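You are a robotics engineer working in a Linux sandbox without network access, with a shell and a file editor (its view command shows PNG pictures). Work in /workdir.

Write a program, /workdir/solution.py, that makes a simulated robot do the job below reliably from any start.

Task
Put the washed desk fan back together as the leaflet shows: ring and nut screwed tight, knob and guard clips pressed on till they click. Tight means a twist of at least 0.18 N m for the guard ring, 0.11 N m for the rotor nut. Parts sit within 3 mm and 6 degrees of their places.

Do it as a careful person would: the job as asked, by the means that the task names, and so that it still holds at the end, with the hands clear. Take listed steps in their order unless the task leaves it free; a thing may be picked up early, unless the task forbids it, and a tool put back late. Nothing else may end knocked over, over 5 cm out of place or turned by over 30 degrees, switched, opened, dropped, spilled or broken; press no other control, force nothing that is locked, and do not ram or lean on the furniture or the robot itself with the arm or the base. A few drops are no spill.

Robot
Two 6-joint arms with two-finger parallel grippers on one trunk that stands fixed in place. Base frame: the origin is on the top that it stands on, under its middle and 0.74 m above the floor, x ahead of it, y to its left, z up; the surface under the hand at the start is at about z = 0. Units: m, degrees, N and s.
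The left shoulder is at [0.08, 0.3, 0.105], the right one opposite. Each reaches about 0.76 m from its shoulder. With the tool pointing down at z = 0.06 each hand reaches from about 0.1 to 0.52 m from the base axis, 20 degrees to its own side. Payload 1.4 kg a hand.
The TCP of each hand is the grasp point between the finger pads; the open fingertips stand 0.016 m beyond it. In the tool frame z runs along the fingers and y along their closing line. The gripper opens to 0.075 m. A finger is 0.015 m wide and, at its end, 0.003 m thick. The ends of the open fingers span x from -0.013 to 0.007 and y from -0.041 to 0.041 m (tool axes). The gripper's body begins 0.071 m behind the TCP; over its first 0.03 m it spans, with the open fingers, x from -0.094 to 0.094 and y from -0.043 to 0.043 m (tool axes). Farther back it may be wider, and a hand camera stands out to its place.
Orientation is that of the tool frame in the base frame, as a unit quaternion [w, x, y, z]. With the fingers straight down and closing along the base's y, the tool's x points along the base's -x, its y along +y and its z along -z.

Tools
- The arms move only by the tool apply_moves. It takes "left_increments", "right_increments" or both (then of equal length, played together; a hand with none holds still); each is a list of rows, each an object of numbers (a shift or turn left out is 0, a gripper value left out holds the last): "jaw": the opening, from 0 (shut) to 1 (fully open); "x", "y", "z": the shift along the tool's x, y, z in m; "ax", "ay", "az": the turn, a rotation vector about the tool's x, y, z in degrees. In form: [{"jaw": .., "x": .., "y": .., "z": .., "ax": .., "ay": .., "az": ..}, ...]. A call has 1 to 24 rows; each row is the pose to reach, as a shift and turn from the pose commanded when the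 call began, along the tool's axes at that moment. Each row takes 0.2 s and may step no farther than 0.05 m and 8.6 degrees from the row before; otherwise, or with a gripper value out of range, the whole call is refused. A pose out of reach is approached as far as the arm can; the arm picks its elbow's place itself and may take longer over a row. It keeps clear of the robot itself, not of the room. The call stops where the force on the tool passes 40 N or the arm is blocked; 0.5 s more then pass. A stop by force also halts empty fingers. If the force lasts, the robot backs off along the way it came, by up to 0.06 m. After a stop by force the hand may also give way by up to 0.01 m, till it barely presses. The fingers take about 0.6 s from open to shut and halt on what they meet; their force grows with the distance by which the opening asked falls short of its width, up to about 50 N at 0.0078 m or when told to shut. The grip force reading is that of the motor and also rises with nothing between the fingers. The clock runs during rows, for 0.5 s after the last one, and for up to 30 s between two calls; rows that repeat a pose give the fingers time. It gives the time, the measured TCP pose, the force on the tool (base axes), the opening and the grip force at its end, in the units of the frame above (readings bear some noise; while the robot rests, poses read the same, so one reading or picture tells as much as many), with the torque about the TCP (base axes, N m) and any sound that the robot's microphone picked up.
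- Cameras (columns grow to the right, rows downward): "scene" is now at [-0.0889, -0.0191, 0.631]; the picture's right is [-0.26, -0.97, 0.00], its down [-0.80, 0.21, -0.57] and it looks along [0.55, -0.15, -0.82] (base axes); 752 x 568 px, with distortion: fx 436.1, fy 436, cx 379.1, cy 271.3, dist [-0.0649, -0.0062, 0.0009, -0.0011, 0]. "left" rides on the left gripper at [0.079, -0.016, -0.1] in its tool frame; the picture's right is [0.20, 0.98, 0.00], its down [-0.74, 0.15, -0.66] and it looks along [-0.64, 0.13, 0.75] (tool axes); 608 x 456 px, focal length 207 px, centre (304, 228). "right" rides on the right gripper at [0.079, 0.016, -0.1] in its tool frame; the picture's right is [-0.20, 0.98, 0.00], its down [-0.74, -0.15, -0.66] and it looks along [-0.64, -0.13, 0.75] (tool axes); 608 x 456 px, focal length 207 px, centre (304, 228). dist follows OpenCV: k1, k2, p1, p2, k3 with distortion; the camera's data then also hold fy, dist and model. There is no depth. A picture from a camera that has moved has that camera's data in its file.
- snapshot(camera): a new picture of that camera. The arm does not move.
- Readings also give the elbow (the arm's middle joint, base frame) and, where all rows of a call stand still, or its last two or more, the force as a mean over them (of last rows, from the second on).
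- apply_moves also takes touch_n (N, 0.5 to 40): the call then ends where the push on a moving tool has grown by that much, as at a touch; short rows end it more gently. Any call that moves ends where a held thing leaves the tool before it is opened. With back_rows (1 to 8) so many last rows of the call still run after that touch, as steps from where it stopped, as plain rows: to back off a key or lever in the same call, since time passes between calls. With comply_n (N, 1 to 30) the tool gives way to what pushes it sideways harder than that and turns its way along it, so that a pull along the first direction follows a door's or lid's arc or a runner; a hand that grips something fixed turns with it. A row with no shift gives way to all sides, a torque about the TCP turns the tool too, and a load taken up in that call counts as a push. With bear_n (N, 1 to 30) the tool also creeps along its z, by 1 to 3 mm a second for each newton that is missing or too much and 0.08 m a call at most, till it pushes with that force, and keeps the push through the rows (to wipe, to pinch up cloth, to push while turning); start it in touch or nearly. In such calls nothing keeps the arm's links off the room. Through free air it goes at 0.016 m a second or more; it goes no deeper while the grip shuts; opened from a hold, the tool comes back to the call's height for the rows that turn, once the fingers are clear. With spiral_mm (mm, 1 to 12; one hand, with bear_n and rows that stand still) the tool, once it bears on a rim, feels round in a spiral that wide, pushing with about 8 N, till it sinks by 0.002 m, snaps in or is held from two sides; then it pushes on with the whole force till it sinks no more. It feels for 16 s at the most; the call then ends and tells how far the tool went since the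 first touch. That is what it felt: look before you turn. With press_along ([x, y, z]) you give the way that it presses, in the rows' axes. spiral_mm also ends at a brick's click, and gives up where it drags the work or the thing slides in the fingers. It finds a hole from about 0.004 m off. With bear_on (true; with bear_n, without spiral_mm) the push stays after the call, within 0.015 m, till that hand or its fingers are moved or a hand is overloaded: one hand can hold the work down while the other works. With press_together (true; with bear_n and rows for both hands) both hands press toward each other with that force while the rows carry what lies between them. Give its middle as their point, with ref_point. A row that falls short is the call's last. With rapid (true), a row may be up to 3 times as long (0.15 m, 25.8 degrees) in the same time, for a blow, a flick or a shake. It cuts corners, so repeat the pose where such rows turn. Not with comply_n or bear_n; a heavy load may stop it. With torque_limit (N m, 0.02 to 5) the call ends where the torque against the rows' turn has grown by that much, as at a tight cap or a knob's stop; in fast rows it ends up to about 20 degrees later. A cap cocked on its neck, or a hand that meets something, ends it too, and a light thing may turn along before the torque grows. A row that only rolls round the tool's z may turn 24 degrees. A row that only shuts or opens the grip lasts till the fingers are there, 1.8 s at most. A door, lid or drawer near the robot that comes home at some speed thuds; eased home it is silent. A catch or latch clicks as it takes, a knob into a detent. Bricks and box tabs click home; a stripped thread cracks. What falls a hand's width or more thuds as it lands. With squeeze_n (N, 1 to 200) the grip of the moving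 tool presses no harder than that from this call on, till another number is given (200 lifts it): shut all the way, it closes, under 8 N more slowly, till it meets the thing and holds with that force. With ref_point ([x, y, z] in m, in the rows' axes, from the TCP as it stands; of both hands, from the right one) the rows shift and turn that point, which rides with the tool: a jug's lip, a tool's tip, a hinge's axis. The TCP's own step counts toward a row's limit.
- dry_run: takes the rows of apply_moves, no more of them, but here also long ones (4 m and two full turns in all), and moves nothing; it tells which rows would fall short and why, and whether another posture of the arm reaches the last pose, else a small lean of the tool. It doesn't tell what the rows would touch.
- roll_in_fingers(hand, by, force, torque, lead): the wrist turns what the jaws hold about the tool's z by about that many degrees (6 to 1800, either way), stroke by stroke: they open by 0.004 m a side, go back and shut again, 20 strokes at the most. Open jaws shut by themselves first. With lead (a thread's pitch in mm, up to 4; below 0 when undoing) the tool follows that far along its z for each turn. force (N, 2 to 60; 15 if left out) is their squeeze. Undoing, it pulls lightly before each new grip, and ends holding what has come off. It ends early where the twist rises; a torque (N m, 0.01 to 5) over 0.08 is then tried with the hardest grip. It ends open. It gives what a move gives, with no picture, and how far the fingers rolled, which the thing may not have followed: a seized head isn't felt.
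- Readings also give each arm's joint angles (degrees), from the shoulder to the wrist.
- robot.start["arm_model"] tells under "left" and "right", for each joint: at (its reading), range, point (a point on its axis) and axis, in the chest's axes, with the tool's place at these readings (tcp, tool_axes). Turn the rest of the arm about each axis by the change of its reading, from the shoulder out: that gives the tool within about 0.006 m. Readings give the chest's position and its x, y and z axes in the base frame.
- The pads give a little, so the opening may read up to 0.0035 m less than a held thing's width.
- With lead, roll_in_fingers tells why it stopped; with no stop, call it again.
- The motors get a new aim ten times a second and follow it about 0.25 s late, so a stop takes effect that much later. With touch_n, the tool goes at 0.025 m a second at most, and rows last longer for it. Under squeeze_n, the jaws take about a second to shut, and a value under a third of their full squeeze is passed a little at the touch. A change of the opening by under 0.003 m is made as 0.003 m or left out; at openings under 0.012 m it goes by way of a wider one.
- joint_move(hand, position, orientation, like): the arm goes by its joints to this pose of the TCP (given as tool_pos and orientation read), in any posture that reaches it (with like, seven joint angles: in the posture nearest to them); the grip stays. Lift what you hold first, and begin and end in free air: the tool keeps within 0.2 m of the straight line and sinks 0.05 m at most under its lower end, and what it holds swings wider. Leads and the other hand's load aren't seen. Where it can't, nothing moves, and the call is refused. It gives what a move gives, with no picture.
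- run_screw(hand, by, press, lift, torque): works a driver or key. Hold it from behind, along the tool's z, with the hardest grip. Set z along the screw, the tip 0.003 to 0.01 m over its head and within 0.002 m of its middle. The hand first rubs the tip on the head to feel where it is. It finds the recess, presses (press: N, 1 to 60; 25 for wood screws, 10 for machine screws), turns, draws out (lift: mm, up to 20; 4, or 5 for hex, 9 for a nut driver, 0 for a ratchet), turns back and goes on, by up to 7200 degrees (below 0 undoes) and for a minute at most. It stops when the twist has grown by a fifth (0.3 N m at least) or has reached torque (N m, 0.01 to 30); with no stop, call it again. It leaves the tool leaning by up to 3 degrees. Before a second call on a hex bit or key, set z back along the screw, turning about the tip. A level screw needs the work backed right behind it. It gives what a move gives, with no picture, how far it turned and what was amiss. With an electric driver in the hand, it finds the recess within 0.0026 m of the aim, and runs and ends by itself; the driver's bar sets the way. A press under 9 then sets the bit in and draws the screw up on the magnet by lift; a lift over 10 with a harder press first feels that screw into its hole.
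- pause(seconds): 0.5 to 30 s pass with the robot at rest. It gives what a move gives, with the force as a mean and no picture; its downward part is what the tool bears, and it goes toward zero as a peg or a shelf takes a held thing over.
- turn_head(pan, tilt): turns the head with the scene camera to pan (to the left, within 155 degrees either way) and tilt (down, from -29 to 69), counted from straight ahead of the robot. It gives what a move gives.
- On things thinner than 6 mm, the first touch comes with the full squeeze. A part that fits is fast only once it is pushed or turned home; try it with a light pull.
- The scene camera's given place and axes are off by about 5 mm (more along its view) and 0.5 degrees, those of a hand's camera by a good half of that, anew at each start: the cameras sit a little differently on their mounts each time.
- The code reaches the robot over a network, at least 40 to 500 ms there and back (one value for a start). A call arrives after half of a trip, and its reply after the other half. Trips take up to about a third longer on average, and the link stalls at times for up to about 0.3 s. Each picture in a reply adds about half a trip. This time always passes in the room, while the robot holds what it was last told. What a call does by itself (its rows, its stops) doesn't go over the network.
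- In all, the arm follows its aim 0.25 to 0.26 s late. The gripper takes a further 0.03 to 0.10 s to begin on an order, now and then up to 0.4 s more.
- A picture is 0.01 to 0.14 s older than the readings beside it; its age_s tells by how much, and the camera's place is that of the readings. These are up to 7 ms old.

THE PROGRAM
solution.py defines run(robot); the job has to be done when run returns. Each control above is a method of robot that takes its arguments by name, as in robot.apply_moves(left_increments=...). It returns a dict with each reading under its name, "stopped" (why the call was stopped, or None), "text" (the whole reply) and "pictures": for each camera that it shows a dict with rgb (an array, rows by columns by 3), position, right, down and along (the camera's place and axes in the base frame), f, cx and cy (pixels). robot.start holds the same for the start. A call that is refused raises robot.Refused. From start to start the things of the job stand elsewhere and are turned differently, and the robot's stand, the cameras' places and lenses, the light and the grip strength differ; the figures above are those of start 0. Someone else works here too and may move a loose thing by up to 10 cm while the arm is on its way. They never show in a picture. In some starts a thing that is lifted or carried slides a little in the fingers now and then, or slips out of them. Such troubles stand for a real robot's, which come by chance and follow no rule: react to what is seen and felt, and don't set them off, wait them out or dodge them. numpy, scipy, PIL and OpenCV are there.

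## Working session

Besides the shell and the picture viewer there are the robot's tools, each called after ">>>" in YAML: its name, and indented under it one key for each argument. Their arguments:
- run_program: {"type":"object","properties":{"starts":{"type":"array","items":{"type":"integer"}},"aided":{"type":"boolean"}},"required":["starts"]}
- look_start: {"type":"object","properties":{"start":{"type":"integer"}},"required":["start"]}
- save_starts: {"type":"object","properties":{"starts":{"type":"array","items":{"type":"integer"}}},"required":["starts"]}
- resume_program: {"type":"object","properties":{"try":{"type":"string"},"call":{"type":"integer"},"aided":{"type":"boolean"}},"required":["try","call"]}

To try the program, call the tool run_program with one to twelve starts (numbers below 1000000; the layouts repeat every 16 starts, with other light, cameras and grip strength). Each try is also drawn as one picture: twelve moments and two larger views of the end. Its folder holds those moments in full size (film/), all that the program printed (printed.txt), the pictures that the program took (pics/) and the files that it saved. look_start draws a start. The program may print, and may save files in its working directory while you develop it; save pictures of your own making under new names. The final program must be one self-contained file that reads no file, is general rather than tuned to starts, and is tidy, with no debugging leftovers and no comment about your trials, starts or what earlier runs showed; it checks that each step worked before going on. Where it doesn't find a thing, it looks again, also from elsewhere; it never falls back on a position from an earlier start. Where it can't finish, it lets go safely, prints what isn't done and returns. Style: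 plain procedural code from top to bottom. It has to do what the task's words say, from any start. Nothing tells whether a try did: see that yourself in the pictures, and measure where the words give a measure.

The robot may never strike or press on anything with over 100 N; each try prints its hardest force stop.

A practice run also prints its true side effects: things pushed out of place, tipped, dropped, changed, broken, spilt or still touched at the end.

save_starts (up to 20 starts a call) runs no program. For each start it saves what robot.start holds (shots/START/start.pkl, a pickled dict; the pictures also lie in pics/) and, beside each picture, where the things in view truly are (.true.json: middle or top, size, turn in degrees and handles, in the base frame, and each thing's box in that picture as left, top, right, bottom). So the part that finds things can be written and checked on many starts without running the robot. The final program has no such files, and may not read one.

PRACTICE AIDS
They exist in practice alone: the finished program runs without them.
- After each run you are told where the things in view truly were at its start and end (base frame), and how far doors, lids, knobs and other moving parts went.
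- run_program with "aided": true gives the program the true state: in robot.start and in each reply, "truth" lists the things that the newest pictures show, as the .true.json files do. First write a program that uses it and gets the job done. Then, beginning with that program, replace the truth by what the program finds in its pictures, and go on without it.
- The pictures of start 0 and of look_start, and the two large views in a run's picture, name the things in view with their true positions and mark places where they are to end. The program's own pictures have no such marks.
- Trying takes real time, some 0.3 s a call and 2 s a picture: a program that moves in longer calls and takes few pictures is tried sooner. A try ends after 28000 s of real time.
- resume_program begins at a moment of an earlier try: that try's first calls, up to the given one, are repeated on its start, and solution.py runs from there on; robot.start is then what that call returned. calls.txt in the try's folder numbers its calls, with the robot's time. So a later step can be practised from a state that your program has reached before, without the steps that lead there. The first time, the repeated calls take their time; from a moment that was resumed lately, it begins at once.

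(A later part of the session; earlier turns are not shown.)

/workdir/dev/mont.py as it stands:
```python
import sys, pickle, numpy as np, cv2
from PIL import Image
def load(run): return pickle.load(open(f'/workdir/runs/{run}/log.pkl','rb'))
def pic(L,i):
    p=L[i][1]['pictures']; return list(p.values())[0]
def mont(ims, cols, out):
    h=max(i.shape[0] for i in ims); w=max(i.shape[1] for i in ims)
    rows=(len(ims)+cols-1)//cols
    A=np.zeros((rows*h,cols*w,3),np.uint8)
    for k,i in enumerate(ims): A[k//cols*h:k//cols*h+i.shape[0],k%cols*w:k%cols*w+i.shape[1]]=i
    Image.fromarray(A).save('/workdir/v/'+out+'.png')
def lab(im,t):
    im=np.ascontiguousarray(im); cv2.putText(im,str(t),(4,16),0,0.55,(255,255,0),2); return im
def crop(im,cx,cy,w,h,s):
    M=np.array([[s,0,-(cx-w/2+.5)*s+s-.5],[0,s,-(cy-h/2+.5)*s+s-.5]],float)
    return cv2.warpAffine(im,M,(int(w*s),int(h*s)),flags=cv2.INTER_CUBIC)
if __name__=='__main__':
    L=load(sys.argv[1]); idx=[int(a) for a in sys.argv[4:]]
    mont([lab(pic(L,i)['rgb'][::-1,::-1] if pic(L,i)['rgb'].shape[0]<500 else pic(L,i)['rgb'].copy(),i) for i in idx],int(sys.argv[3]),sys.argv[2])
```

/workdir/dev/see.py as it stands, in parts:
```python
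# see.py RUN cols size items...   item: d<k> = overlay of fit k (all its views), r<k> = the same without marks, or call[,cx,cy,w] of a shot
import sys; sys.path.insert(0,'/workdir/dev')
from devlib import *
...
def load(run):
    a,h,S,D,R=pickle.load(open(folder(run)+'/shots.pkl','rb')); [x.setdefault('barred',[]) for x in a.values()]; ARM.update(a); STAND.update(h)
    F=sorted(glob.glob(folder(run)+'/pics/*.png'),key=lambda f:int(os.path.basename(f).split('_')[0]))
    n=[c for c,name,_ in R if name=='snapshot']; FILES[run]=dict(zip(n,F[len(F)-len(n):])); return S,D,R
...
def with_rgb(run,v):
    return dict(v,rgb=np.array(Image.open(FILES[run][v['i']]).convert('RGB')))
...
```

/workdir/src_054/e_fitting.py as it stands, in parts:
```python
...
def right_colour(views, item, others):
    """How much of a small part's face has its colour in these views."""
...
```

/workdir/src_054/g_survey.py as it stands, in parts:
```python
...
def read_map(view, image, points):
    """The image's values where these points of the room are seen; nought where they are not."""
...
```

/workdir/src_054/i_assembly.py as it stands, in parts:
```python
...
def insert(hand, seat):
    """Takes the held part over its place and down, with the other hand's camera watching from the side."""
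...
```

```bash
cd /workdir && cp solution_054.py solution.py && grep -n -E "=====|TROUBLE|examine|take|load clip|found|hand_across|BUG" runs/058_start265/log.txt | cut -c1-210 | awk -F: '$1>0' | sed -n '1,200p' | grep -v "load clip.*rel" | cut -c1-200 | tail -90; cat src/c_cameras.py | sed -n 1,56p
```

```text
1:[0 0] ===== start_up
3:[42 62] found body 0.73 (437 -39) front guard 0.47 (440 -429) rear guard 0.57 (368 375) rotor 0.87 (293 -279) ring 0.94 (491 87) nut 0.87 (395 180) knob 0.88 (233 222) clip 0.88 (206 339) clip 0.88 
5:[58 105] found body 0.68 (440 -39) front guard 0.49 (446 -435) rear guard 0.65 (368 381) rotor 0.81 (308 -276) ring 0.82 (494 87) nut 0.88 (398 180) knob 0.74 (236 222) clip 0.85 (245 282) clip 0.81
6:[58 105] ===== place_body body
8:[64 123] examine right body (437.5 -39.3 0.2 | 0.1 0.3 -170.5) f0.74 T(443 -40 0 | tilt 0 yaw -171) d3
11:[73 138] take right body f0.66 gap 24.8 grip err [0.64 0.   0.19] d4
12:[85 165] examine right body (266.6 -6.1 1.1 | 0.0 0.3 -174.9) f0.74 T(271 -6 0 | tilt 0 yaw -175) d5
13:[85 165] ===== mount knob
16:[93 186] examine left knob (232.6 223.9 7.1 | -0.3 -1.0 -14.3) f0.80 T(238 224 5 | tilt 0 yaw 77) d15
18:[100 198] take left knob f0.84 gap 24.8 grip err [ 0.33 -0.   -0.05] d16
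33:[127 237] ===== mount rear guard
35:[134 256] examine left rear guard (366.2 377.4 5.1 | -0.1 0.3 87.0) f0.82 T(371 378 5 | tilt 0 yaw 87) d48
37:[143 269] take left rear guard f0.79 gap 4.4 grip err [3.24 0.54 1.52] d49
53:[177 322] ===== mount ring
55:[185 342] examine left ring (495.6 85.6 -0.3 | 0.3 0.0 -2.7) f0.96 T(500 86 0 | tilt 0 yaw -31) d136
57:[195 357] take left ring f0.95 gap 41.5 grip err [-0.92  0.   -0.98] d137
70:[223 396] ===== screw ring
86:[279 533] ===== mount rotor
88:[285 546] examine right rotor (298.5 -279.2 7.0 | 0.1 0.4 36.2) f0.78 T(304 -279 5 | tilt 0 yaw -55) d198
90:[291 555] take right rotor f0.66 gap 33.3 grip err [-0.52  0.    0.09] d199
100:[312 586] ===== mount nut
103:[319 603] examine left nut (395.9 179.6 6.1 | 1.0 -0.8 -4.3) f0.98 T(400 180 5 | tilt 0 yaw 170) d237
105:[325 613] take left nut f1.00 gap 26.9 grip err [-0.16  0.   -0.43] d238
118:[351 647] ===== screw nut
149:[487 996] ===== mount front guard
151:[494 1011] examine right front guard (442.4 -432.2 5.0 | -0.0 0.4 0.1) f0.86 T(447 -432 5 | tilt 0 yaw -90) d285
153:[502 1023] take right front guard f0.79 gap 42.3 grip err [-0.35 -0.    0.21] d286
165:[527 1063] ===== mount clip
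168:[534 1081] examine left clip (239.1 281.0 6.7 | 0.3 -0.7 -0.6) f0.72 T(244 281 5 | tilt 0 yaw 8) d346
170:[541 1097] take left clip f0.92 gap 13.3 grip err [ 0.45  0.   -0.02] d347
171:[543 1099]   load clip f0.77 dgrip [-0.1 -0.2  0.3  0.  -1.3 -0. ] d348
184:[564 1132] ===== mount clip
187:[571 1149] examine left clip (208.2 338.8 6.7 | 1.8 -0.9 -5.9) f0.70 T(213 339 5 | tilt 0 yaw -178) d388
190:[572 1157] hand_across left (208.2 338.8 6.7 | 1.8 -0.9 -5.9)
198:[582 1184] take left clip f0.79 gap 13.3 grip err [ 1.06 -0.    0.57] d389
199:[584 1186]   load clip f0.90 dgrip [-0.  -0.3 -0.4  0.   2.1 -0. ] d390
202:[601 1228] TROUBLE the clip is not where it was seen
203:[601 1228] examine - clip (185.5 -151.5 2.4 | 0.8 -0.2 5.9) f0.34 T(190 -151 0 | tilt 0 yaw 48) d400
205:[623 1266] found body 0.68 (267 -5) clip 0.82 (299 -495) clip 0.73 (500 -285) back 0.55 {'left': np.float64(0.6), 'right': np.float64(0.66)}
206:[645 1303] found body 0.68 (267 -5) clip 0.82 (299 -498) clip 0.78 (500 -285) clip 0.65 (185 -150) back 0.55 {'left': np.float64(0.6), 'right': np.float64(0.66)}
207:[651 1317] TROUBLE the clip is not where it was seen
208:[651 1317] examine - clip (185.2 -150.7 2.1 | 3.8 2.0 2.7) f0.13 T(190 -151 0 | tilt 0 yaw 48) d414
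210:[673 1356] found body 0.68 (267 -5) clip 0.80 (299 -498) clip 0.74 (500 -285) back 0.55 {'left': np.float64(0.6), 'right': np.float64(0.66)}
211:[695 1394] found body 0.68 (267 -5) clip 0.83 (299 -498) clip 0.79 (506 -288) clip 0.46 (185 -150) back 0.55 {'left': np.float64(0.6), 'right': np.float64(0.66)}
212:[701 1406] examine right clip (296.4 -493.7 6.7 | -1.0 -0.5 3.8) f0.67 T(301 -494 5 | tilt 0 yaw -70) d428
214:[709 1423] take right clip f0.57 gap 12.9 grip err [ 0.47 -0.   -0.59] d429
215:[711 1425] TROUBLE cannot make out the clip in the fingers
216:[711 1425]   load clip f0.10 dgrip [0. 0. 0. 0. 0. 0.] d436
220:[741 1476] found body 0.68 (267 -5) clip 0.84 (299 -495) clip 0.74 (509 -288) back 0.55 {'left': np.float64(0.6), 'right': np.float64(0.66)}
221:[763 1514] found body 0.68 (267 -5) clip 0.81 (296 -498) clip 0.80 (506 -288) clip 0.46 (185 -150) back 0.55 {'left': np.float64(0.6), 'right': np.float64(0.66)}
222:[769 1527] examine right clip (295.3 -493.1 6.8 | -3.2 0.8 12.5) f0.68 T(300 -493 5 | tilt 0 yaw -70) d450
224:[776 1543] take right clip f0.47 gap 13.4 grip err [1.1  0.   0.05] d452
225:[778 1545] TROUBLE cannot make out the clip in the fingers
226:[778 1545]   load clip f0.12 dgrip [0. 0. 0. 0. 0. 0.] d459
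230:[808 1595] found body 0.68 (267 -5) clip 0.82 (299 -495) clip 0.73 (503 -285) back 0.55 {'left': np.float64(0.6), 'right': np.float64(0.66)}
231:[830 1633] found body 0.68 (267 -5) clip 0.82 (299 -495) clip 0.79 (503 -288) clip 0.45 (185 -150) back 0.55 {'left': np.float64(0.6), 'right': np.float64(0.66)}
232:[836 1645] examine right clip (296.0 -492.7 6.5 | -1.5 -1.3 -3.0) f0.64 T(301 -493 5 | tilt 0 yaw -66) d473
234:[842 1660] take right clip f0.44 gap 13.1 grip err [-0.66  0.   -0.59] d475
235:[844 1663]   load clip f0.31 dgrip [ 1.4  1.3 -1.6 -0.5 13.7  1.1] d482
238:[845 1667] TROUBLE no way over the place of the clip
240:[867 1702] found body 0.68 (267 -5) clip 0.74 (506 -288) back 0.55 {'left': np.float64(0.6), 'right': np.float64(0.66)}
241:[889 1740] found body 0.68 (267 -5) clip 0.77 (500 -285) clip 0.72 (356 -33) clip 0.51 (512 -288) back 0.55 {'left': np.float64(0.6), 'right': np.float64(0.66)}
250:[901 1776] TROUBLE cannot get a close look
251:[901 1776] examine - clip (356.0 -33.0 0.0 | -0.0 0.0 0.0) f0.00 T(363 -31 0 | tilt 0 yaw 25) d492
253:[921 1806] found body 0.68 (267 -5) clip 0.73 (506 -288) back 0.55 {'left': np.float64(0.6), 'right': np.float64(0.66)}
254:[943 1844] found body 0.68 (267 -5) clip 0.79 (506 -288) clip 0.70 (359 -30) clip 0.46 (185 -150) back 0.55 {'left': np.float64(0.6), 'right': np.float64(0.66)}
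255:[949 1857] TROUBLE the clip is not where it was seen
256:[949 1857] examine - clip (186.1 -151.0 1.8 | 1.3 -1.2 2.7) f0.23 T(190 -151 0 | tilt 0 yaw 48) d506
258:[971 1896] found body 0.68 (267 -5) clip 0.77 (506 -288) back 0.55 {'left': np.float64(0.6), 'right': np.float64(0.66)}
259:[993 1933] found body 0.68 (267 -5) clip 0.78 (506 -288) clip 0.70 (359 -30) back 0.55 {'left': np.float64(0.6), 'right': np.float64(0.66)}
261:[999 1947] examine right clip (499.5 -287.3 5.6 | -2.8 -0.9 0.1) f0.66 T(504 -287 5 | tilt 0 yaw 3) d520
263:[1007 1963] take right clip f0.58 gap 13.3 grip err [0.15 0.   0.57] d521
264:[1009 1965]   load clip f0.31 dgrip [ 0.  -0.2  0.4  0.  -1.4 -0. ] d528
270:[1022 1989] TROUBLE cannot make out the clip in the fingers
271:[1022 1989]   load clip f0.24 dgrip [0. 0. 0. 0. 0. 0.] d558
275:[1054 2053] found body 0.68 (267 -5) clip 0.74 (494 -285) clip 0.68 (512 -288) back 0.55 {'left': np.float64(0.6), 'right': np.float64(0.66)}
276:[1076 2091] found body 0.68 (267 -5) clip 0.78 (506 -288) clip 0.74 (359 -30) back 0.55 {'left': np.float64(0.6), 'right': np.float64(0.66)}
282:[1081 2107] TROUBLE cannot get a close look
283:[1081 2107] examine - clip (359.0 -30.0 0.0 | -0.0 0.0 0.0) f0.00 T(363 -31 0 | tilt 0 yaw 25) d562
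284:[1081 2107] ===== empty_hands


# ----------------------------------------------------------------- cameras

def make_view(name, picture):
    view = dict(name=name, rgb=picture['rgb'], given=given_pose(picture), clock=NOW['reply']['clock'],
                f=np.array([picture['f'], picture.get('fy', picture['f'])]),
                centre=np.array([picture['cx'], picture['cy']]), dist=np.array(picture.get('dist', np.zeros(5))),
                arms={h: (ARM[h]['q'].copy(), ARM[h]['slack'].copy(), NOW['reply'][h + '_finger_gap']) for h in HANDS})
    view['pose'] = modelled_pose(view)
    return view


def look(name):
    return make_view(name, call('snapshot', camera=name)['pictures'][name])


def modelled_pose(view):
    """Where the camera truly was, by the calibration."""
    name = view['name']
    if name == 'scene':
        return STAND['pose'] @ view['given'] @ STAND['head']
    q, slack, _ = view['arms'][name]
    return true_tool(name, q, slack) @ ARM[name]['camera'] @ ARM[name]['mount']


def to_pixels(view, local):
    """Pixels of points given in the camera's frame."""
    xy = local[..., :2] / np.maximum(local[..., 2:], 1e-3)
    if view['name'] == 'scene':
        k1, k2, p1, p2, k3 = view['dist']
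        x, y = xy[..., 0], xy[..., 1]
        r2 = np.minimum(x * x + y * y, 2.)
        scale = 1 + r2 * (k1 + r2 * (k2 + r2 * k3))
        xy = np.stack([x * scale + 2 * p1 * x * y + p2 * (r2 + 2 * x * x),
                       y * scale + p1 * (r2 + 2 * y * y) + 2 * p2 * x * y], -1)
    return xy * view['f'] + view['centre'] - 0.5


def project(view, points):
    return to_pixels(view, apply(inv(view['pose']), points))


def sample(image, pixels):
    pixels = np.asarray(pixels, np.float32)
    return cv2.remap(image, pixels[..., 0], pixels[..., 1], cv2.INTER_LINEAR, borderMode=cv2.BORDER_REPLICATE)


def inside(view, pixels, border=2):
    height, width = view['rgb'].shape[:2]
    return np.all((pixels > border) & (pixels < np.array([width, height]) - 1 - border), -1)


# ------------------------------------------------------------- calibration
# Marks on the room, seen from several postures, give the joint offsets and the camera mounts.
```

```bash
cd /workdir && cat src/g_survey.py
```

```text
# ------------------------------------------------------------------ survey
# A part is found where dots inside it show its colours and dots round it show table or tray.

TRAY_FLOOR = 0.005
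TONES = dict(wood=(0, 0), tray=(-0.23, 0.35), green=(-0.39, 0.17), orange=(0.24, -0.15), cream=(-0.125, 0.19),
             cloth=(0, 0.6))    # log red and log blue over green, beyond those of the table's wood
CELL = 0.003
GRID = np.stack(np.meshgrid(np.arange(0.08, 0.62, CELL), np.arange(-0.78, 0.78, CELL), [0.], indexing='ij'), -1)[:, :, 0]
TABLE = GRID.reshape(-1, 3)
BALL = np.array([(x, y, z) for x in (-1, 0, 1) for y in (-1, 0, 1) for z in (-1, 0, 1) if x or y or z], float)
BALL /= np.linalg.norm(BALL, axis=1)[:, None]


def dots(radius, z, count=8, angles=None):
    angles = np.arange(count) * 360 / count if angles is None else np.add.outer([0, 90, 180, 270], angles).ravel()
    return at_height(np.c_[np.cos(angles * DEG), np.sin(angles * DEG)] * radius, z)


def base_dots(inset, z):
    outline = base_outline(inset)
    corner = outline[(outline @ circle(1, count=12).T).argmax(0)]
    return at_height(np.vstack([corner, (corner + np.roll(corner, 1, 0)) / 2]), z)


LOOKS = {
    'body': [('green', dots(28, 18)), ('green', base_dots(8, 18)), ('green', dots(30, 100)), ('floor', base_dots(-14, 10))],
    'front guard': [('green', dots(16, 46)), ('cream', dots(88, 4, 20)), ('cream', dots(107, 3, angles=[43, 47])),
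                    ('floor', dots(102, 3, angles=[0, 25, 65]))],
    'rear guard': [('cream', dots(88, 45, 16)), ('cream', np.vstack([dots(22, 3, 4), dots(31, 3, angles=[45])])),
                   ('cream', dots(101, 46, angles=[43, 47])),
                   ('floor', np.vstack([dots(102, 45, angles=[0, 25, 65]), dots(7, 2, 4)]))],
    'rotor': [('green', dots(12, 28)), ('green', np.vstack([dots(60, 8, angles=[-10, 10, 30]), dots(35, 10, angles=[5])])),
              ('floor', np.vstack([dots(64, 8, angles=[55]), dots(90, 8, 12)]))],
    'ring': [('orange', dots(17.5, 9, 10)), ('floor', dots(32, 6, 12))],
    'nut': [('orange', np.vstack([dots(10, 12), dots(3, 12, 3)])), ('floor', dots(26, 10, 12))],
    'knob': [('cream', np.vstack([dots(8.5, 14), dots(3, 14, 3)])), ('floor', dots(23, 8, 12))],
    'clip': [('green', dots(4, 9, 6)), ('floor', dots(16, 7, 10))]}


def read_map(view, image, points):
    """The image's values where these points of the room are seen; nought where they are not."""
    local = apply(inv(view['pose']), np.reshape(points, (-1, 3)))
    pixels = to_pixels(view, local)
    seen = inside(view, pixels) & (local[:, 2] > 0.03)
    columns, rows = np.round(pixels * seen[:, None]).astype(int).T
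    return (image[rows, columns].T * seen).T.reshape(np.shape(points)[:-1] + image.shape[2:])


def blank_out(view, hulls):
    """Makes the view's colour maps silent on what the hulls of these sets of points cover."""
    covered = np.zeros(view['rgb'].shape[:2], np.uint8)
    for points in hulls:
        local = apply(inv(view['pose']), points)
        if local[:, 2].max() > 0.02:
            pixels = np.clip(to_pixels(view, np.maximum(local, [-9, -9, 0.02])), -9000, 9000)
            cv2.fillConvexPoly(covered, cv2.convexHull(np.int32(pixels)), 1)
    covered = cv2.dilate(covered, np.ones((3, 3))) > 0
    for image in view['maps'].values():
        image[covered] = 0


def arm_hulls(view):
    hulls = [apply(place, s['points']) for place, s in blockers(view, [])]
    for hand, (q, _, _) in view['arms'].items():
        tool, points, _ = chain(hand, link_angles(hand, q))
        joints = [points[0] * [1, 1, 0], *points[1:4], points[5], *apply(tool, [(-0.044, 0, -0.115), (0.07, 0, -0.11)])]
        if hand != view['name']:
            hulls += [np.vstack([a + 0.045 * BALL, b + 0.045 * BALL]) for a, b in zip(joints, joints[1:])]
    return hulls


def map_colours(view):
    """Notes in the view how much each pixel looks like each of the tones."""
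    log = np.log(cv2.GaussianBlur(view['rgb'].astype(np.float32), (0, 0), 0.7) + 6)
    tone = np.stack([log[..., 0] - log[..., 1], log[..., 2] - log[..., 1], log[..., 1]], -1)
    table = read_map(view, tone, TABLE[::23])
    table = table[(table[:, 0] > 0.08) & (table[:, 1] < -0.2)]
    tone -= np.median(table, 0) if len(table) > 30 else np.array([0.19, -0.3, 5.], np.float32)
    near = np.stack([-((tone[..., :2] - np.float32(t)) ** 2).sum(2) / (2 * 0.06 ** 2) for t in TONES.values()])
    near = np.exp(near - near.max(0))
    total = near.sum(0)
    maps = view['maps'] = {name: image / total for name, image in zip(TONES, near)}
    bright = np.clip((tone[..., 2] + 0.1) / 0.2, 0, 1)
    maps['cream'], maps['tray'] = (maps['cream'] + maps['tray']) * bright, maps['tray'] * (1 - bright)
    maps['floor'] = maps['wood'] + maps['tray']
    blank_out(view, arm_hulls(view))


def claim(views, item):
    form = item['shape']
    hulls = [s['points'] for s in form['solids']] + [np.vstack([form['edges'][:, 0], form['wires'][:, 0]])]
    for view in views:
        blank_out(view, [apply(item['pose'], points) for points in hulls])


def likeness(views, groups, places, yaw=0.):
    """How well the dots agree with the views, for a part at each of these places: from -1 to 1."""
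    total, weight = 0., 0.3
    for view in views:
        maps, votes = view['maps'], []
        for colour, points in groups:
            against = maps[groups[0][0] if colour == 'floor' else 'floor']
            votes.append(read_map(view, maps[colour] - against, places[:, None] + points @ rot(UP * yaw).T))
        heard = np.min([np.abs(v).mean(1) for v in votes], 0)
        total, weight = total + heard * np.mean([v.mean(1) for v in votes], 0), weight + heard
    return total / weight


def spot_part(views, kind):
    """The likeliest pose of a part of this kind on the table, and how likely it is."""
    groups, folds = LOOKS[kind], SHAPES[kind]['folds']
    places = TABLE + UP * (0. if kind == 'body' else 0.003)
    shows = sum(read_map(v, cv2.blur(v['maps'][groups[0][0]], (3, 3)), places + groups[0][1][0]) for v in views)
    places = places[(shows > 0.15) & (places[:, 0] < (0.52 if folds else 0.57))]
    if not len(places):
        return np.eye(4), 0.
    if folds:
        places = places[np.argsort(-likeness(views, groups[:2], places))[:1500 if kind == 'body' else 400]]
    yaws = np.arange(0, 360 / folds, 6 if folds == 4 else 10) * DEG if folds else [0.]
    merits = np.array([likeness(views, groups, places, yaw) for yaw in yaws])
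    for mistaken in (place for other, place in NOW['mistaken'] if other == kind):
        merits[:, np.linalg.norm(places[:, :2] - mistaken[:2], axis=1) < 0.025] *= 0.7
    turn, best = np.unravel_index(merits.argmax(), merits.shape)
    return upright(places[best] * [1, 1, 0], yaws[turn]), float(merits.max())


def map_floor(views):
    """Notes for each cell of the table how deep it lies within bare wood, a tray or cloth."""
    votes = np.stack([sum(read_map(v, v['maps'][tone], GRID + UP * 0.004) for v in views) for tone in ('wood', 'tray', 'cloth')])
    votes = ndimage.uniform_filter(votes, (1, 5, 5))
    nearest = ndimage.distance_transform_edt(votes.max(0) < 0.4, return_distances=False, return_indices=True)
    label = votes.argmax(0)[tuple(nearest)]
    cloth, trays = ndimage.binary_opening(label == 2, iterations=4), np.zeros(label.shape, np.uint8)
    patches, count = ndimage.label(ndimage.binary_opening(label == 1, np.ones((25, 25))))
    for k in range(1, count + 1):
        box = cv2.minAreaRect(np.int32(np.argwhere(patches == k)[:, ::-1]))
        cv2.fillConvexPoly(trays, np.int32(np.round(cv2.boxPoints(box))), 1)
    for tone, area in (('tray', trays > 0), ('cloth', cloth), ('wood', ~cloth & (trays == 0))):
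        FLOOR[tone] = CELL * ndimage.distance_transform_edt(area)
    cells = GRID[::8, ::8][FLOOR['cloth'][::8, ::8] > 0.015]
    FLOOR['heaps'] = np.c_[cells[:, :2], np.full(len(cells), 0.015), np.minimum(0.14, 2 * depth_in('cloth', cells))]


def depth_in(tone, points):
    cells = np.round((np.asarray(points)[..., :2] - GRID[0, 0, :2]) / CELL).astype(int)
    cells = np.clip(cells, 0, np.array(GRID.shape[:2]) - 1)
    return FLOOR[tone][cells[..., 0], cells[..., 1]]


def floor_height(point):
    return TRAY_FLOOR if depth_in('tray', point) > 0 else 0.


def map_rims(views, item):
    """Notes as posts where a tray's rim passes this part, from close views of it."""
    steps = np.arange(-0.075, 0.075, MM)
    cells = np.stack(np.meshgrid(steps, steps, [0.], indexing='ij'), -1)[:, :, 0] + item['pose'][:3, 3] * [1, 1, 0]
    for view in views:
        map_colours(view)
    claim(views, item)
    tray, wood = (np.array([[read_map(v, v['maps'][tone], cells + UP * z) for z in (0.002, RIM - 0.002)] for v in views])
                  for tone in ('tray', 'wood'))
    area = (tray.min(1).sum(0) > 0.5 + 2 * wood.max(1).sum(0)) & (depth_in('wood', cells) < 0.012)
    points = cells[ndimage.binary_opening(area, np.ones((7, 7)))][:, :2]
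    FLOOR['rims'] = np.zeros((0, 4))
    if len(points):
        sides = ConvexHull(points).equations
        beyond = (cells[..., :2] @ sides[:, :2].T + sides[:, 2]).max(-1)
        near = np.linalg.norm(cells - item['pose'][:3, 3], axis=-1) < 0.05
        rim = cells[(np.abs(beyond - 2.2 * MM) < 0.5 * MM) & near & (depth_in('tray', cells) < 0.018)]
        level = np.clip(underside(item, item['pose']) - floor_height(item['pose'][:3, 3]), 0, 3 * MM)
        FLOOR['rims'] = np.c_[rim[:, :2], np.full(len(rim), 2.5 * MM), np.full(len(rim), RIM + level)]


def find_parts(views, least):
    """Finds the loose parts in these views, and the body unless its place is sure; maps the floor round them."""
    for view in views:
        map_colours(view)
    found = [t for t in WORLD if t['kind'] == 'body' and t['fits'] > 0.3]
    for kind in LOOKS:
        if kind == 'body' and found:
            claim(views, found[0])
            continue
        for _ in range(missing(kind)):
            place, merit = spot_part(views, kind)
            if merit < (0.25 if SHAPES[kind]['folds'] else least):
                break
            found.append(dict(thing(kind, place), merit=merit, shape=fan_shape() if kind == 'body' else SHAPES[kind]))
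            claim(views, found[-1])
    map_floor(views)
    for view in views:
        del view['maps']
    for item in found:
        item['pose'][2, 3] = floor_height(item['pose'][:3, 3]) * (item['kind'] != 'body')
    WORLD[:] = found
    x, y, radius, _ = posts_of(found).T
    FLOOR['back'] = max(FLOOR['back'], min(0.56, (x + radius).max() + 0.015))
    for hand, sign in zip(HANDS, (1, -1)):
        FLOOR['side'][hand] = max(FLOOR['side'][hand], (sign * y + radius).max() + 0.13)


def look_round(angles, pans):
    """Views of the table from the hands, at these bearings outward, and from the head."""
    views = []
    for hand, sign in zip(HANDS, (DEG, -DEG)):
        for angle in angles:
            q = posture(hand, around(hand, angle * sign, 0.2, 0.24), angle * sign, 0.2)
            if roomy(hand, q) and travel(hand, q):
                views.append(look(hand))
        park(hand)
    for pan in pans:
        call('turn_head', pan=pan, tilt=58)
        views.append(look('scene'))
    return views


def seeing(views, item):
    """The views that show this thing, the sharpest first."""
    centre = raised(item['pose'], 0.03)[:3, 3]
    views = [v for v in views if inside(v, project(v, centre), 30) and apply(inv(v['pose']), centre)[2] > 0.05]
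    return sorted(views, key=lambda v: norm(centre - v['pose'][:3, 3]) / v['f'][0])


def survey():
    """Finds all parts; where one is not plain to see, it looks from more places."""
    views, fan = look_round((-20, 15, 45), (0,)), part('body')
    if fan and (FITTED or fan['fits']):
        fit_fan(seeing(views, fan)[:3], [STEADY] * 3)
    find_parts(views, 0.6)
    if len(WORLD) + len(FITTED) < 11:
        views += look_round((-45, 0, 30, 70), (35, -35))
        find_parts(views, 0.35)
    if FITTED and part('body') and not part('body')['fits']:
        fit_fan(seeing(views, part('body'))[:3], [STEADY] * 3)
```

```bash
cd /workdir && cat > dev/t_cast.py <<'E'
import sys; sys.path.insert(0,'/workdir/dev')
from see import *
import see
def wood(v):
    log = np.log(v['rgb'].astype(np.float32) + 6)
    tone = np.stack([log[..., 0] - log[..., 1], log[..., 2] - log[..., 1], log[..., 1]], -1)
    t = read_map(v, tone, TABLE[::23]); t = t[(t[:, 0] > 0.08) & (t[:, 1] < -0.2)]
    return np.median(t, 0) if len(t) > 30 else np.full(3, np.nan)
for d in sorted(glob.glob('/workdir/runs/05[38]_*/shots.pkl') + glob.glob('/workdir/runs/04[6-9]_*/shots.pkl')):
    run = d.split('/')[-2].replace('start', '')
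    try: S, D, R = load(run)
    except Exception as e: continue
    out = []
    for name in ('left', 'right', 'scene'):
        W = np.array([wood(with_rgb(run, v)) for k, v in S.items() if v['name'] == name and k < 45])
        if not len(W): continue
        F = [t[0]['fits'] for vs, t, o in D if t[0]['kind'] == 'clip' and len(vs) == 1 and vs[0]['name'] == name]
        out.append('%s %5.2f %5.2f %.1f sd %.3f clipfit %.2f' % (name[0], *np.nanmedian(W, 0), np.nanstd(W[:, 0]), np.median(F) if F else 0))
    print(run, ' | '.join(out), flush=True)
E
OMP_NUM_THREADS=1 python dev/t_cast.py 2>&1 | tail -70
```

```text
046_160 l  0.17 -0.31 4.9 sd 0.004 clipfit 0.00 | r  0.12 -0.30 5.0 sd 0.001 clipfit 0.00 | s  0.20 -0.32 4.9 sd 0.002 clipfit 0.00
046_161 l  0.22 -0.32 5.0 sd 0.003 clipfit 0.00 | r  0.21 -0.31 5.0 sd 0.002 clipfit 0.00 | s  0.19 -0.31 5.0 sd 0.001 clipfit 0.00
046_162 l  0.19 -0.30 5.1 sd 0.003 clipfit 0.00 | r  0.20 -0.32 5.1 sd 0.002 clipfit 0.00 | s  0.20 -0.33 5.2 sd 0.002 clipfit 0.00
046_172 l  0.17 -0.31 5.0 sd 0.004 clipfit 0.00 | r  0.22 -0.33 5.0 sd 0.003 clipfit 0.00 | s  0.22 -0.33 5.0 sd 0.002 clipfit 0.00
046_173 l  0.16 -0.32 5.0 sd 0.002 clipfit 0.00 | r  0.21 -0.32 5.0 sd 0.004 clipfit 0.00 | s  0.23 -0.32 5.0 sd 0.001 clipfit 0.00
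046_175 l  0.20 -0.31 5.2 sd 0.002 clipfit 0.00 | r  0.19 -0.33 5.1 sd 0.001 clipfit 0.00 | s  0.20 -0.31 5.1 sd 0.002 clipfit 0.00
047_160 l  0.17 -0.31 4.9 sd 0.004 clipfit 0.00 | r  0.12 -0.30 5.0 sd 0.001 clipfit 0.00 | s  0.20 -0.32 4.9 sd 0.002 clipfit 0.00
047_161 l  0.22 -0.32 5.0 sd 0.003 clipfit 0.87 | r  0.21 -0.31 5.0 sd 0.002 clipfit 0.88 | s  0.19 -0.31 5.0 sd 0.001 clipfit 0.00
047_162 l  0.19 -0.30 5.1 sd 0.002 clipfit 0.78 | r  0.20 -0.32 5.1 sd 0.001 clipfit 0.97 | s  0.20 -0.32 5.2 sd 0.002 clipfit 0.00
047_172 l  0.17 -0.31 5.0 sd 0.004 clipfit 0.37 | r  0.22 -0.33 5.0 sd 0.003 clipfit 0.77 | s  0.22 -0.33 5.0 sd 0.001 clipfit 0.00
047_173 l  0.16 -0.32 5.0 sd 0.002 clipfit 0.90 | r  0.21 -0.32 5.0 sd 0.003 clipfit 0.87 | s  0.23 -0.33 5.0 sd 0.001 clipfit 0.00
047_175 l  0.20 -0.31 5.2 sd 0.002 clipfit 0.41 | r  0.19 -0.33 5.1 sd 0.001 clipfit 0.79 | s  0.20 -0.31 5.1 sd 0.002 clipfit 0.00
048_163 l  0.22 -0.35 5.0 sd 0.009 clipfit 0.37 | r  0.24 -0.38 4.9 sd 0.017 clipfit 0.92 | s  0.19 -0.32 5.2 sd 0.002 clipfit 0.00
048_164 l  0.20 -0.33 5.0 sd 0.003 clipfit 0.92 | r  0.20 -0.34 5.1 sd 0.005 clipfit 0.83 | s  0.20 -0.32 5.1 sd 0.001 clipfit 0.00
048_165 l  0.23 -0.33 5.1 sd 0.004 clipfit 0.92 | r  0.20 -0.31 5.2 sd 0.004 clipfit 0.41 | s  0.20 -0.31 5.2 sd 0.001 clipfit 0.00
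048_166 l  0.20 -0.32 5.0 sd 0.003 clipfit 0.78 | r  0.19 -0.30 5.0 sd 0.001 clipfit 0.88 | s  0.18 -0.29 5.1 sd 0.002 clipfit 0.00
048_168 l  0.19 -0.28 4.9 sd 0.003 clipfit 0.79 | r  0.18 -0.31 5.0 sd 0.003 clipfit 0.89 | s  0.21 -0.29 4.9 sd 0.002 clipfit 0.00
048_169 l  0.20 -0.27 5.1 sd 0.002 clipfit 0.83 | r  0.18 -0.27 5.1 sd 0.001 clipfit 0.90 | s  0.12 -0.24 5.2 sd 0.001 clipfit 0.00
048_171 l  0.19 -0.32 5.1 sd 0.003 clipfit 0.89 | r  0.21 -0.31 5.1 sd 0.001 clipfit 0.66 | s  0.21 -0.32 5.1 sd 0.001 clipfit 0.00
048_176 l  0.20 -0.33 5.0 sd 0.003 clipfit 0.00 | r  0.16 -0.29 5.0 sd 0.001 clipfit 0.94 | s  0.20 -0.32 5.0 sd 0.001 clipfit 0.00
049_174 l  0.20 -0.33 4.9 sd 0.002 clipfit 0.77 | r  0.22 -0.34 5.0 sd 0.004 clipfit 0.59 | s  0.21 -0.32 5.1 sd 0.001 clipfit 0.00
049_180 l  0.16 -0.29 5.1 sd 0.002 clipfit 0.88 | r  0.19 -0.30 5.1 sd 0.003 clipfit 0.88 | s  0.13 -0.26 5.1 sd 0.000 clipfit 0.00
049_183 l  0.17 -0.29 5.2 sd 0.002 clipfit 0.81 | r  0.16 -0.27 5.2 sd 0.003 clipfit 0.87 | s  0.18 -0.27 5.1 sd 0.000 clipfit 0.00
049_186 l  0.24 -0.35 5.0 sd 0.004 clipfit 0.41 | r  0.17 -0.34 5.0 sd 0.002 clipfit 0.82 | s  0.20 -0.33 5.0 sd 0.002 clipfit 0.00
049_187 l  0.18 -0.32 5.0 sd 0.003 clipfit 0.86 | r  0.17 -0.31 5.0 sd 0.001 clipfit 0.72 | s  0.21 -0.33 5.0 sd 0.001 clipfit 0.00
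049_192 l  0.19 -0.33 5.0 sd 0.004 clipfit 0.00 | r  0.18 -0.31 5.1 sd 0.001 clipfit 0.67 | s  0.17 -0.29 5.1 sd 0.001 clipfit 0.00
053_224 l  0.19 -0.28 5.1 sd 0.003 clipfit 0.52 | r  0.18 -0.26 5.1 sd 0.001 clipfit 0.83 | s  0.17 -0.30 5.2 sd 0.002 clipfit 0.00
053_226 l  0.19 -0.32 5.1 sd 0.003 clipfit 0.96 | r  0.18 -0.32 5.2 sd 0.002 clipfit 0.85 | s  0.20 -0.31 5.1 sd 0.002 clipfit 0.00
053_227 l  0.20 -0.35 4.9 sd 0.009 clipfit 0.91 | r  0.20 -0.36 4.9 sd 0.004 clipfit 0.82 | s  0.21 -0.35 5.0 sd 0.001 clipfit 0.00
053_230 l  0.18 -0.28 5.0 sd 0.003 clipfit 0.68 | r  0.15 -0.27 5.0 sd 0.001 clipfit 0.87 | s  0.15 -0.27 5.1 sd 0.001 clipfit 0.00
053_234 l  0.19 -0.34 5.1 sd 0.007 clipfit 0.85 | r  0.18 -0.30 5.0 sd 0.001 clipfit 0.81 | s  0.26 -0.34 5.2 sd 0.001 clipfit 0.00
053_235 l  0.17 -0.26 5.1 sd 0.002 clipfit 0.79 | r  0.17 -0.27 5.1 sd 0.001 clipfit 0.90 | s  0.22 -0.29 5.1 sd 0.002 clipfit 0.00
053_237 l  0.21 -0.34 4.9 sd 0.011 clipfit 0.00 | r  0.20 -0.35 4.9 sd 0.004 clipfit 0.04 | s  0.16 -0.31 4.9 sd 0.001 clipfit 0.00
053_238 l  0.19 -0.32 5.0 sd 0.002 clipfit 0.80 | r  0.20 -0.32 5.1 sd 0.006 clipfit 0.86 | s  0.19 -0.29 5.1 sd 0.000 clipfit 0.00
053_239 l  0.17 -0.35 4.9 sd 0.003 clipfit 0.86 | r  0.17 -0.35 5.0 sd 0.002 clipfit 0.81 | s  0.16 -0.33 5.1 sd 0.001 clipfit 0.00
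058_237 l  0.21 -0.34 4.9 sd 0.007 clipfit 0.69 | r  0.20 -0.35 4.9 sd 0.004 clipfit 0.73 | s  0.16 -0.31 4.9 sd 0.000 clipfit 0.00
058_265 l  0.18 -0.34 5.1 sd 0.003 clipfit 0.85 | r  0.30 -0.38 5.0 sd 0.018 clipfit 0.23 | s  0.20 -0.33 5.0 sd 0.001 clipfit 0.00
058_271 l  0.20 -0.34 4.9 sd 0.003 clipfit 0.61 | r  0.22 -0.34 5.0 sd 0.001 clipfit 0.90 | s  0.22 -0.34 5.0 sd 0.001 clipfit 0.00
058_281 l  0.18 -0.30 5.0 sd 0.002 clipfit 0.72 | r  0.17 -0.30 5.0 sd 0.001 clipfit 0.78 | s  0.20 -0.31 5.1 sd 0.001 clipfit 0.00
058_282 l  0.18 -0.32 5.1 sd 0.003 clipfit 0.81 | r  0.18 -0.33 5.1 sd 0.002 clipfit 0.79 | s  0.15 -0.27 5.1 sd 0.001 clipfit 0.00
058_283 l  0.16 -0.34 5.1 sd 0.002 clipfit 0.90 | r  0.20 -0.36 5.0 sd 0.003 clipfit 0.87 | s  0.14 -0.32 5.1 sd 0.002 clipfit 0.00
058_285 l  0.22 -0.31 5.0 sd 0.027 clipfit 0.46 | r  0.20 -0.35 5.0 sd 0.024 clipfit 0.81 | s  0.19 -0.33 5.0 sd 0.001 clipfit 0.00
058_287 l  0.19 -0.26 5.1 sd 0.002 clipfit 0.77 | r  0.19 -0.24 5.1 sd 0.001 clipfit 0.93 | s  0.19 -0.25 5.1 sd 0.001 clipfit 0.00
```

```bash
cd /workdir && cat > dev/t_cast2.py <<'E'
import sys; sys.path.insert(0,'/workdir/dev')
from see import *
def wood(v):
    log = np.log(v['rgb'].astype(np.float32) + 6)
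    tone = np.stack([log[..., 0] - log[..., 1], log[..., 2] - log[..., 1], log[..., 1]], -1)
    t = read_map(v, tone, TABLE[::23]); t = t[(t[:, 0] > 0.08) & (t[:, 1] < -0.2)]
    return np.median(t, 0) if len(t) > 30 else np.full(3, np.nan)
for run in sys.argv[1:]:
    S, D, R = load(run); G = {}
    for name in ('left', 'right', 'scene'):
        W = np.array([wood(with_rgb(run, v)) for k, v in S.items() if v['name'] == name and k < 45])
        w = np.nanmedian(W, 0); G[name] = np.exp([0.19 - w[0], 0, -0.31 - w[1]])
        A = np.array([wood(with_rgb(run, v)) for k, v in S.items() if v['name'] == name and k > 45 and k % 3 == 0])
        print(run, name, G[name], 'later r-g pct', np.nanpercentile(A[:, 0], [5, 50, 95]), 'b-g', np.nanpercentile(A[:, 1], [5, 50, 95]))
    res = {}
    for k, (vs, t, o) in enumerate(D):
        if t[0]['shape']['folds'] or t[0]['fits'] < 0.08: continue
        if k + 1 < len(D) and D[k + 1][0][0]['i'] == vs[0]['i']: continue
        out = []
        for bal in (0, 1):
            V = [with_rgb(run, v) for v in vs]
            if bal:
                for v in V: v['rgb'] = np.uint8(np.clip(v['rgb'] * G[v['name']] + 0.5, 0, 255))
            T = [dict(x, doubt=np.array([0.5 * MM] * 3 + [0.5 * DEG] * 3)) for x in t]
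            fit(V, T, o, spans=(1, 0.7), sways=[RIGID] * len(V))
            out += [T[0]['fits'], right_colour(V, T[0], list(o) + T[1:])]
        res.setdefault((t[0]['kind'], vs[0]['name']), []).append(out)
    for key, r in res.items(): print('  ', key, len(r), 'fits/colour raw, balanced: median', np.median(r, 0), 'min', np.min(r, 0), flush=True)
E
OMP_NUM_THREADS=1 python dev/t_cast2.py 058_265 058_285 053_234 058_283 2>&1 | tail -70
```

```text
058_265 left [1.01 1.   1.04] later r-g pct [0.16 0.18 0.19] b-g [-0.35 -0.34 -0.27]
058_265 right [0.89 1.   1.07] later r-g pct [0.26 0.29 0.31] b-g [-0.39 -0.37 -0.27]
058_265 scene [0.99 1.   1.02] later r-g pct [0.2 0.2 0.2] b-g [-0.33 -0.33 -0.33]
   ('knob', 'left') 8 fits/colour raw, balanced: median [0.8  0.99 0.81 1.  ] min [0.42 0.97 0.41 1.  ]
   ('ring', 'left') 9 fits/colour raw, balanced: median [0.78 0.85 0.77 0.86] min [0.28 0.73 0.28 0.74]
   ('ring', 'right') 1 fits/colour raw, balanced: median [0.77 1.   0.73 0.98] min [0.77 1.   0.73 0.98]
   ('nut', 'left') 9 fits/colour raw, balanced: median [0.83 0.91 0.82 0.92] min [0.39 0.67 0.39 0.69]
   ('nut', 'right') 1 fits/colour raw, balanced: median [1.   1.   0.98 0.99] min [1.   1.   0.98 0.99]
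   ('clip', 'left') 10 fits/colour raw, balanced: median [0.69 0.97 0.72 0.98] min [0.31 0.48 0.34 0.55]
   ('clip', 'right') 17 fits/colour raw, balanced: median [0.3  0.29 0.49 0.81] min [0.09 0.07 0.34 0.4 ]
058_285 left [0.97 1.   1.  ] later r-g pct [0.19 0.24 0.25] b-g [-0.37 -0.35 -0.27]
058_285 right [0.99 1.   1.04] later r-g pct [0.16 0.2  0.21] b-g [-0.34 -0.32 -0.25]
058_285 scene [1.   1.   1.02] later r-g pct [0.18 0.19 0.19] b-g [-0.34 -0.33 -0.33]
   ('knob', 'left') 7 fits/colour raw, balanced: median [0.89 1.   0.89 1.  ] min [0.5  1.   0.48 1.  ]
   ('ring', 'left') 10 fits/colour raw, balanced: median [0.81 0.89 0.81 0.87] min [0.33 0.68 0.33 0.67]
   ('nut', 'left') 10 fits/colour raw, balanced: median [0.96 1.   0.95 0.99] min [0.39 0.99 0.39 0.97]
   ('clip', 'right') 17 fits/colour raw, balanced: median [0.79 0.91 0.81 0.93] min [0.45 0.52 0.46 0.57]
   ('clip', 'left') 24 fits/colour raw, balanced: median [0.8  0.66 0.83 0.71] min [0.31 0.26 0.33 0.34]
053_234 left [1.   1.   1.03] later r-g pct [0.15 0.18 0.19] b-g [-0.35 -0.32 -0.27]
053_234 right [1.01 1.   0.99] later r-g pct [0.17 0.17 0.18] b-g [-0.32 -0.29 -0.27]
053_234 scene [0.93 1.   1.03] later r-g pct [0.26 0.26 0.26] b-g [-0.34 -0.34 -0.34]
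   ('knob', 'left') 10 fits/colour raw, balanced: median [0.88 1.   0.88 1.  ] min [0.51 1.   0.51 1.  ]
   ('ring', 'right') 12 fits/colour raw, balanced: median [0.8  0.9  0.81 0.92] min [0.36 0.73 0.36 0.76]
   ('nut', 'left') 8 fits/colour raw, balanced: median [0.85 0.82 0.85 0.82] min [0.48 0.76 0.48 0.77]
   ('nut', 'right') 1 fits/colour raw, balanced: median [1.   0.99 1.   1.  ] min [1.   0.99 1.   1.  ]
   ('clip', 'left') 12 fits/colour raw, balanced: median [0.87 0.98 0.88 0.98] min [0.54 0.71 0.55 0.7 ]
   ('clip', 'right') 24 fits/colour raw, balanced: median [0.81 0.9  0.8  0.87] min [0.11 0.1  0.08 0.1 ]
058_283 left [1.03 1.   1.03] later r-g pct [0.14 0.15 0.16] b-g [-0.35 -0.33 -0.31]
058_283 right [0.99 1.   1.05] later r-g pct [0.19 0.2  0.21] b-g [-0.37 -0.34 -0.33]
Traceback (most recent call last):
  File "/workdir/dev/t_cast2.py", line 14, in <module>
    print(run, name, G[name], 'later r-g pct', np.nanpercentile(A[:, 0], [5, 50, 95]), 'b-g', np.nanpercentile(A[:, 1], [5, 50, 95]))
                                                                ~^^^^^^
IndexError: too many indices for array: array is 1-dimensional, but 2 were indexed
```

```bash
cd /workdir && OMP_NUM_THREADS=1 python dev/see.py 058_265 6 220 r400 r414 r436 r459 r482 r528 r558 r348 r390 r429 && sed -n 57,175p src/c_cameras.py
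```

```text
def find_marks(view):
    """Finds features in the picture as turned to face straight ahead, where they look alike from all postures.
    It goes tile by tile, to spare memory."""
    facing = orthonormal([[0, -1, 0], [-0.34, 0, -0.94], [0.94, 0, -0.34]])
    focal, centre = (420., [500, 60]) if view['name'] == 'scene' else (300., [560, 330])
    turn = view['pose'][:3, :3].T @ facing
    grey = cv2.cvtColor(view['rgb'], cv2.COLOR_RGB2GRAY)
    free = np.ones_like(grey)
    if view['name'] != 'scene':
        free[175:] = cv2.erode(np.uint8(cv2.blur(grey, (7, 7)) > 0.5 * np.median(grey)), np.ones((13, 13)))[175:]
        free[275:, 125:485] = 0
    sift, found, border = cv2.SIFT_create(contrastThreshold=0.025, enable_precise_upscale=True), [], 48
    tile = np.stack(np.meshgrid(np.arange(-border, 384. + border), np.arange(-border, 400. + border)), -1)
    for corner in [(x, y) for x in (-16, 368, 752) for y in (0, 400)]:
        rays = lambda spots: (spots + corner - centre) / focal @ turn[:, :2].T + turn[:, 2]
        local = rays(tile)
        pixels = to_pixels(view, local).astype(np.float32)
        mask = np.uint8(inside(view, pixels, 4) & (local[..., 2] > 0.3 * np.linalg.norm(local, axis=-1))) * sample(free, pixels)
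        mask = np.pad(mask[border:-border, border:-border], border)
        points, looks = sift.detectAndCompute(cv2.remap(grey, pixels[..., 0], pixels[..., 1], cv2.INTER_CUBIC), mask)
        found += [(k.response, rays(np.array(k.pt) - border), looks[i]) for i, k in enumerate(points)]
    found = sorted(found, key=lambda mark: -mark[0])[:1500]
    view.update(marks=np.array([ray[:2] / ray[2] for _, ray, _ in found]).reshape(-1, 2),
                looks=np.array([looks for _, _, looks in found]), matches={})


def match_marks(a, b):
    if min(len(a['marks']), len(b['marks'])) < 20:
        return np.zeros((0, 2), int)
    pairs = np.array([(m.queryIdx, m.trainIdx) for m, n in cv2.BFMatcher().knnMatch(a['looks'], b['looks'], k=2)
                      if m.distance < 0.72 * n.distance], int).reshape(-1, 2)
    if len(pairs) < 15:
        return pairs[:0]
    _, fits = cv2.findEssentialMat(a['marks'][pairs[:, 0]], b['marks'][pairs[:, 1]], np.eye(3), cv2.RANSAC, 0.999, 0.005)
    return pairs[fits.ravel() > 0] if fits is not None and fits.sum() >= 15 else pairs[:0]


def mark_tracks(views):
    """For each sighting of a mark that three or more views share: the view, the mark and where it was seen."""
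    first = np.cumsum([0] + [len(v['marks']) for v in views])
    links = []
    for i, a in enumerate(views):
        nearest = sorted(range(i), key=lambda k: norm(gap(a['pose'], views[k]['pose']) * ([1] * 3 + [0.1] * 3)))
        for k in nearest[:6] + nearest[6::3]:
            if k not in a['matches']:
                a['matches'][k] = match_marks(a, views[k])
        links += [pairs + [first[i], first[k]] for k, pairs in a['matches'].items()]
    links = np.vstack(links)
    _, mark = connected_components(sparse.coo_matrix((np.ones(len(links)), links.T), (first[-1],) * 2), directed=False)
    seer = np.repeat(np.arange(len(views)), np.diff(first))
    count = np.bincount(mark)
    keep = ((count >= 3) & (np.bincount(np.unique(np.c_[mark, seer], axis=0)[:, 0]) >= 0.85 * count))[mark]
    return seer[keep], np.unique(mark[keep], return_inverse=True)[1], np.vstack([v['marks'] for v in views])[keep]


def sum_by(index, values, count):
    picker = sparse.csr_matrix((np.ones(len(index)), (index, np.arange(len(index)))), (count, len(index)))
    return (picker @ values.reshape(len(index), -1)).reshape(count, *values.shape[1:])


def calibration_values():
    mount = lambda t: gap(np.eye(4), t)
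    return np.concatenate([np.concatenate([mount(ARM[h]['mount']), ARM[h]['offset'], ARM[h]['shift']]) for h in HANDS]
                          + [mount(STAND['head'])])


def set_calibration(values):
    for hand, v in zip(HANDS, values[:30].reshape(2, 15)):
        ARM[hand].update(mount=nudged(np.eye(4), v[:6]), offset=v[6:12], shift=v[12:])
    STAND['head'] = nudged(np.eye(4), values[30:])


def calibration_levers(view):
    """How the view's modelled pose changes with each calibration value."""
    j = np.zeros((6, 36))
    first = 30 if view['name'] == 'scene' else 15 * HANDS.index(view['name'])
    t = modelled_pose(view)
    j[:3, first:first + 3] = j[3:, first + 3:first + 6] = t[:3, :3]
    if view['name'] != 'scene':
        _, points, axes = chain(view['name'], link_angles(view['name'], view['arms'][view['name']][0]))
        j[:, first + 6:first + 12] = levers(t[:3, 3], apply(footing(view['name']), points), axes)
        j[:3, first + 12:first + 15] = np.eye(3)
    return j


def calibrate(views):
    """Bundle adjustment of marks, views and calibration. Returns how many sightings fit in each view."""
    for view in views:
        if 'marks' not in view:
            find_marks(view)
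    seer, mark, seen = mark_tracks(views)
    n_views, n_marks = len(views), mark.max() + 1
    poses = np.array([modelled_pose(v) for v in views])
    focal = np.array([v['f'][0] for v in views])[seer, None]
    d = np.einsum('nij,nj->ni', poses[seer, :3, :3], np.c_[seen, np.ones(len(seen))])
    across = np.eye(3) - d[:, :, None] * d[:, None] / (d * d).sum(1)[:, None, None]
    guess = poses[seer, :3, 3] + 0.5 * d
    marks = np.linalg.solve(sum_by(mark, across + 0.002 * np.eye(3), n_marks),
                            sum_by(mark, across @ poses[seer, :3, 3:] + 0.002 * guess[..., None], n_marks))[..., 0]
    doubt = np.array(2 * ([3 * MM] * 3 + [0.25 * DEG] * 3 + [4 * DEG] * 6 + [8 * MM, 4 * MM, 1.5 * MM])
                     + [5 * MM] * 3 + [0.5 * DEG] * 3)
    wobble = np.array([0.35 * MM] * 3 + [0.07 * DEG] * 3)
    for turn in range(22):
        arms = marks[mark] - poses[seer, :3, 3]
        local = np.einsum('nji,nj->ni', poses[seer, :3, :3], arms)
        depth = np.maximum(local[:, 2:], 0.02)
        miss = (seen - local[:, :2] / depth) * focal
        size, scale = np.linalg.norm(miss, axis=1), max(0.4, 25 * 0.7 ** turn)
        weight = ((local[:, 2] > 0.04) * (size < max(3., 20 * scale)) / (1 + (size / scale) ** 2) / scale ** 2)[:, None, None]
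        lens = np.concatenate([np.broadcast_to(np.eye(2), (len(seen), 2, 2)), (-local[:, :2] / depth)[..., None]], 2)
        by_mark = lens * (focal / depth)[..., None] @ poses[seer, :3, :3].transpose(0, 2, 1)
        by_view = np.concatenate([-by_mark, np.cross(by_mark, arms[:, None])], 2)
        mark_t, view_t = weight * by_mark.transpose(0, 2, 1), weight * by_view.transpose(0, 2, 1)
        spread = np.linalg.inv(sum_by(mark, mark_t @ by_mark, n_marks) + 30 * np.eye(3))
        pull = sum_by(mark, mark_t @ miss[..., None], n_marks)
        ties = sum_by(mark * n_views + seer, view_t @ by_mark, n_marks * n_views).reshape(n_marks, -1, 3)
        h, g = np.zeros((6 * n_views + 36,) * 2), np.zeros(6 * n_views + 36)
        h[:-36, :-36] -= np.tensordot(ties @ spread, ties, ([0, 2], [0, 2]))
        g[:-36] = sum_by(seer, view_t @ miss[..., None], n_views).ravel() - (ties @ spread @ pull).sum(0).ravel()
```

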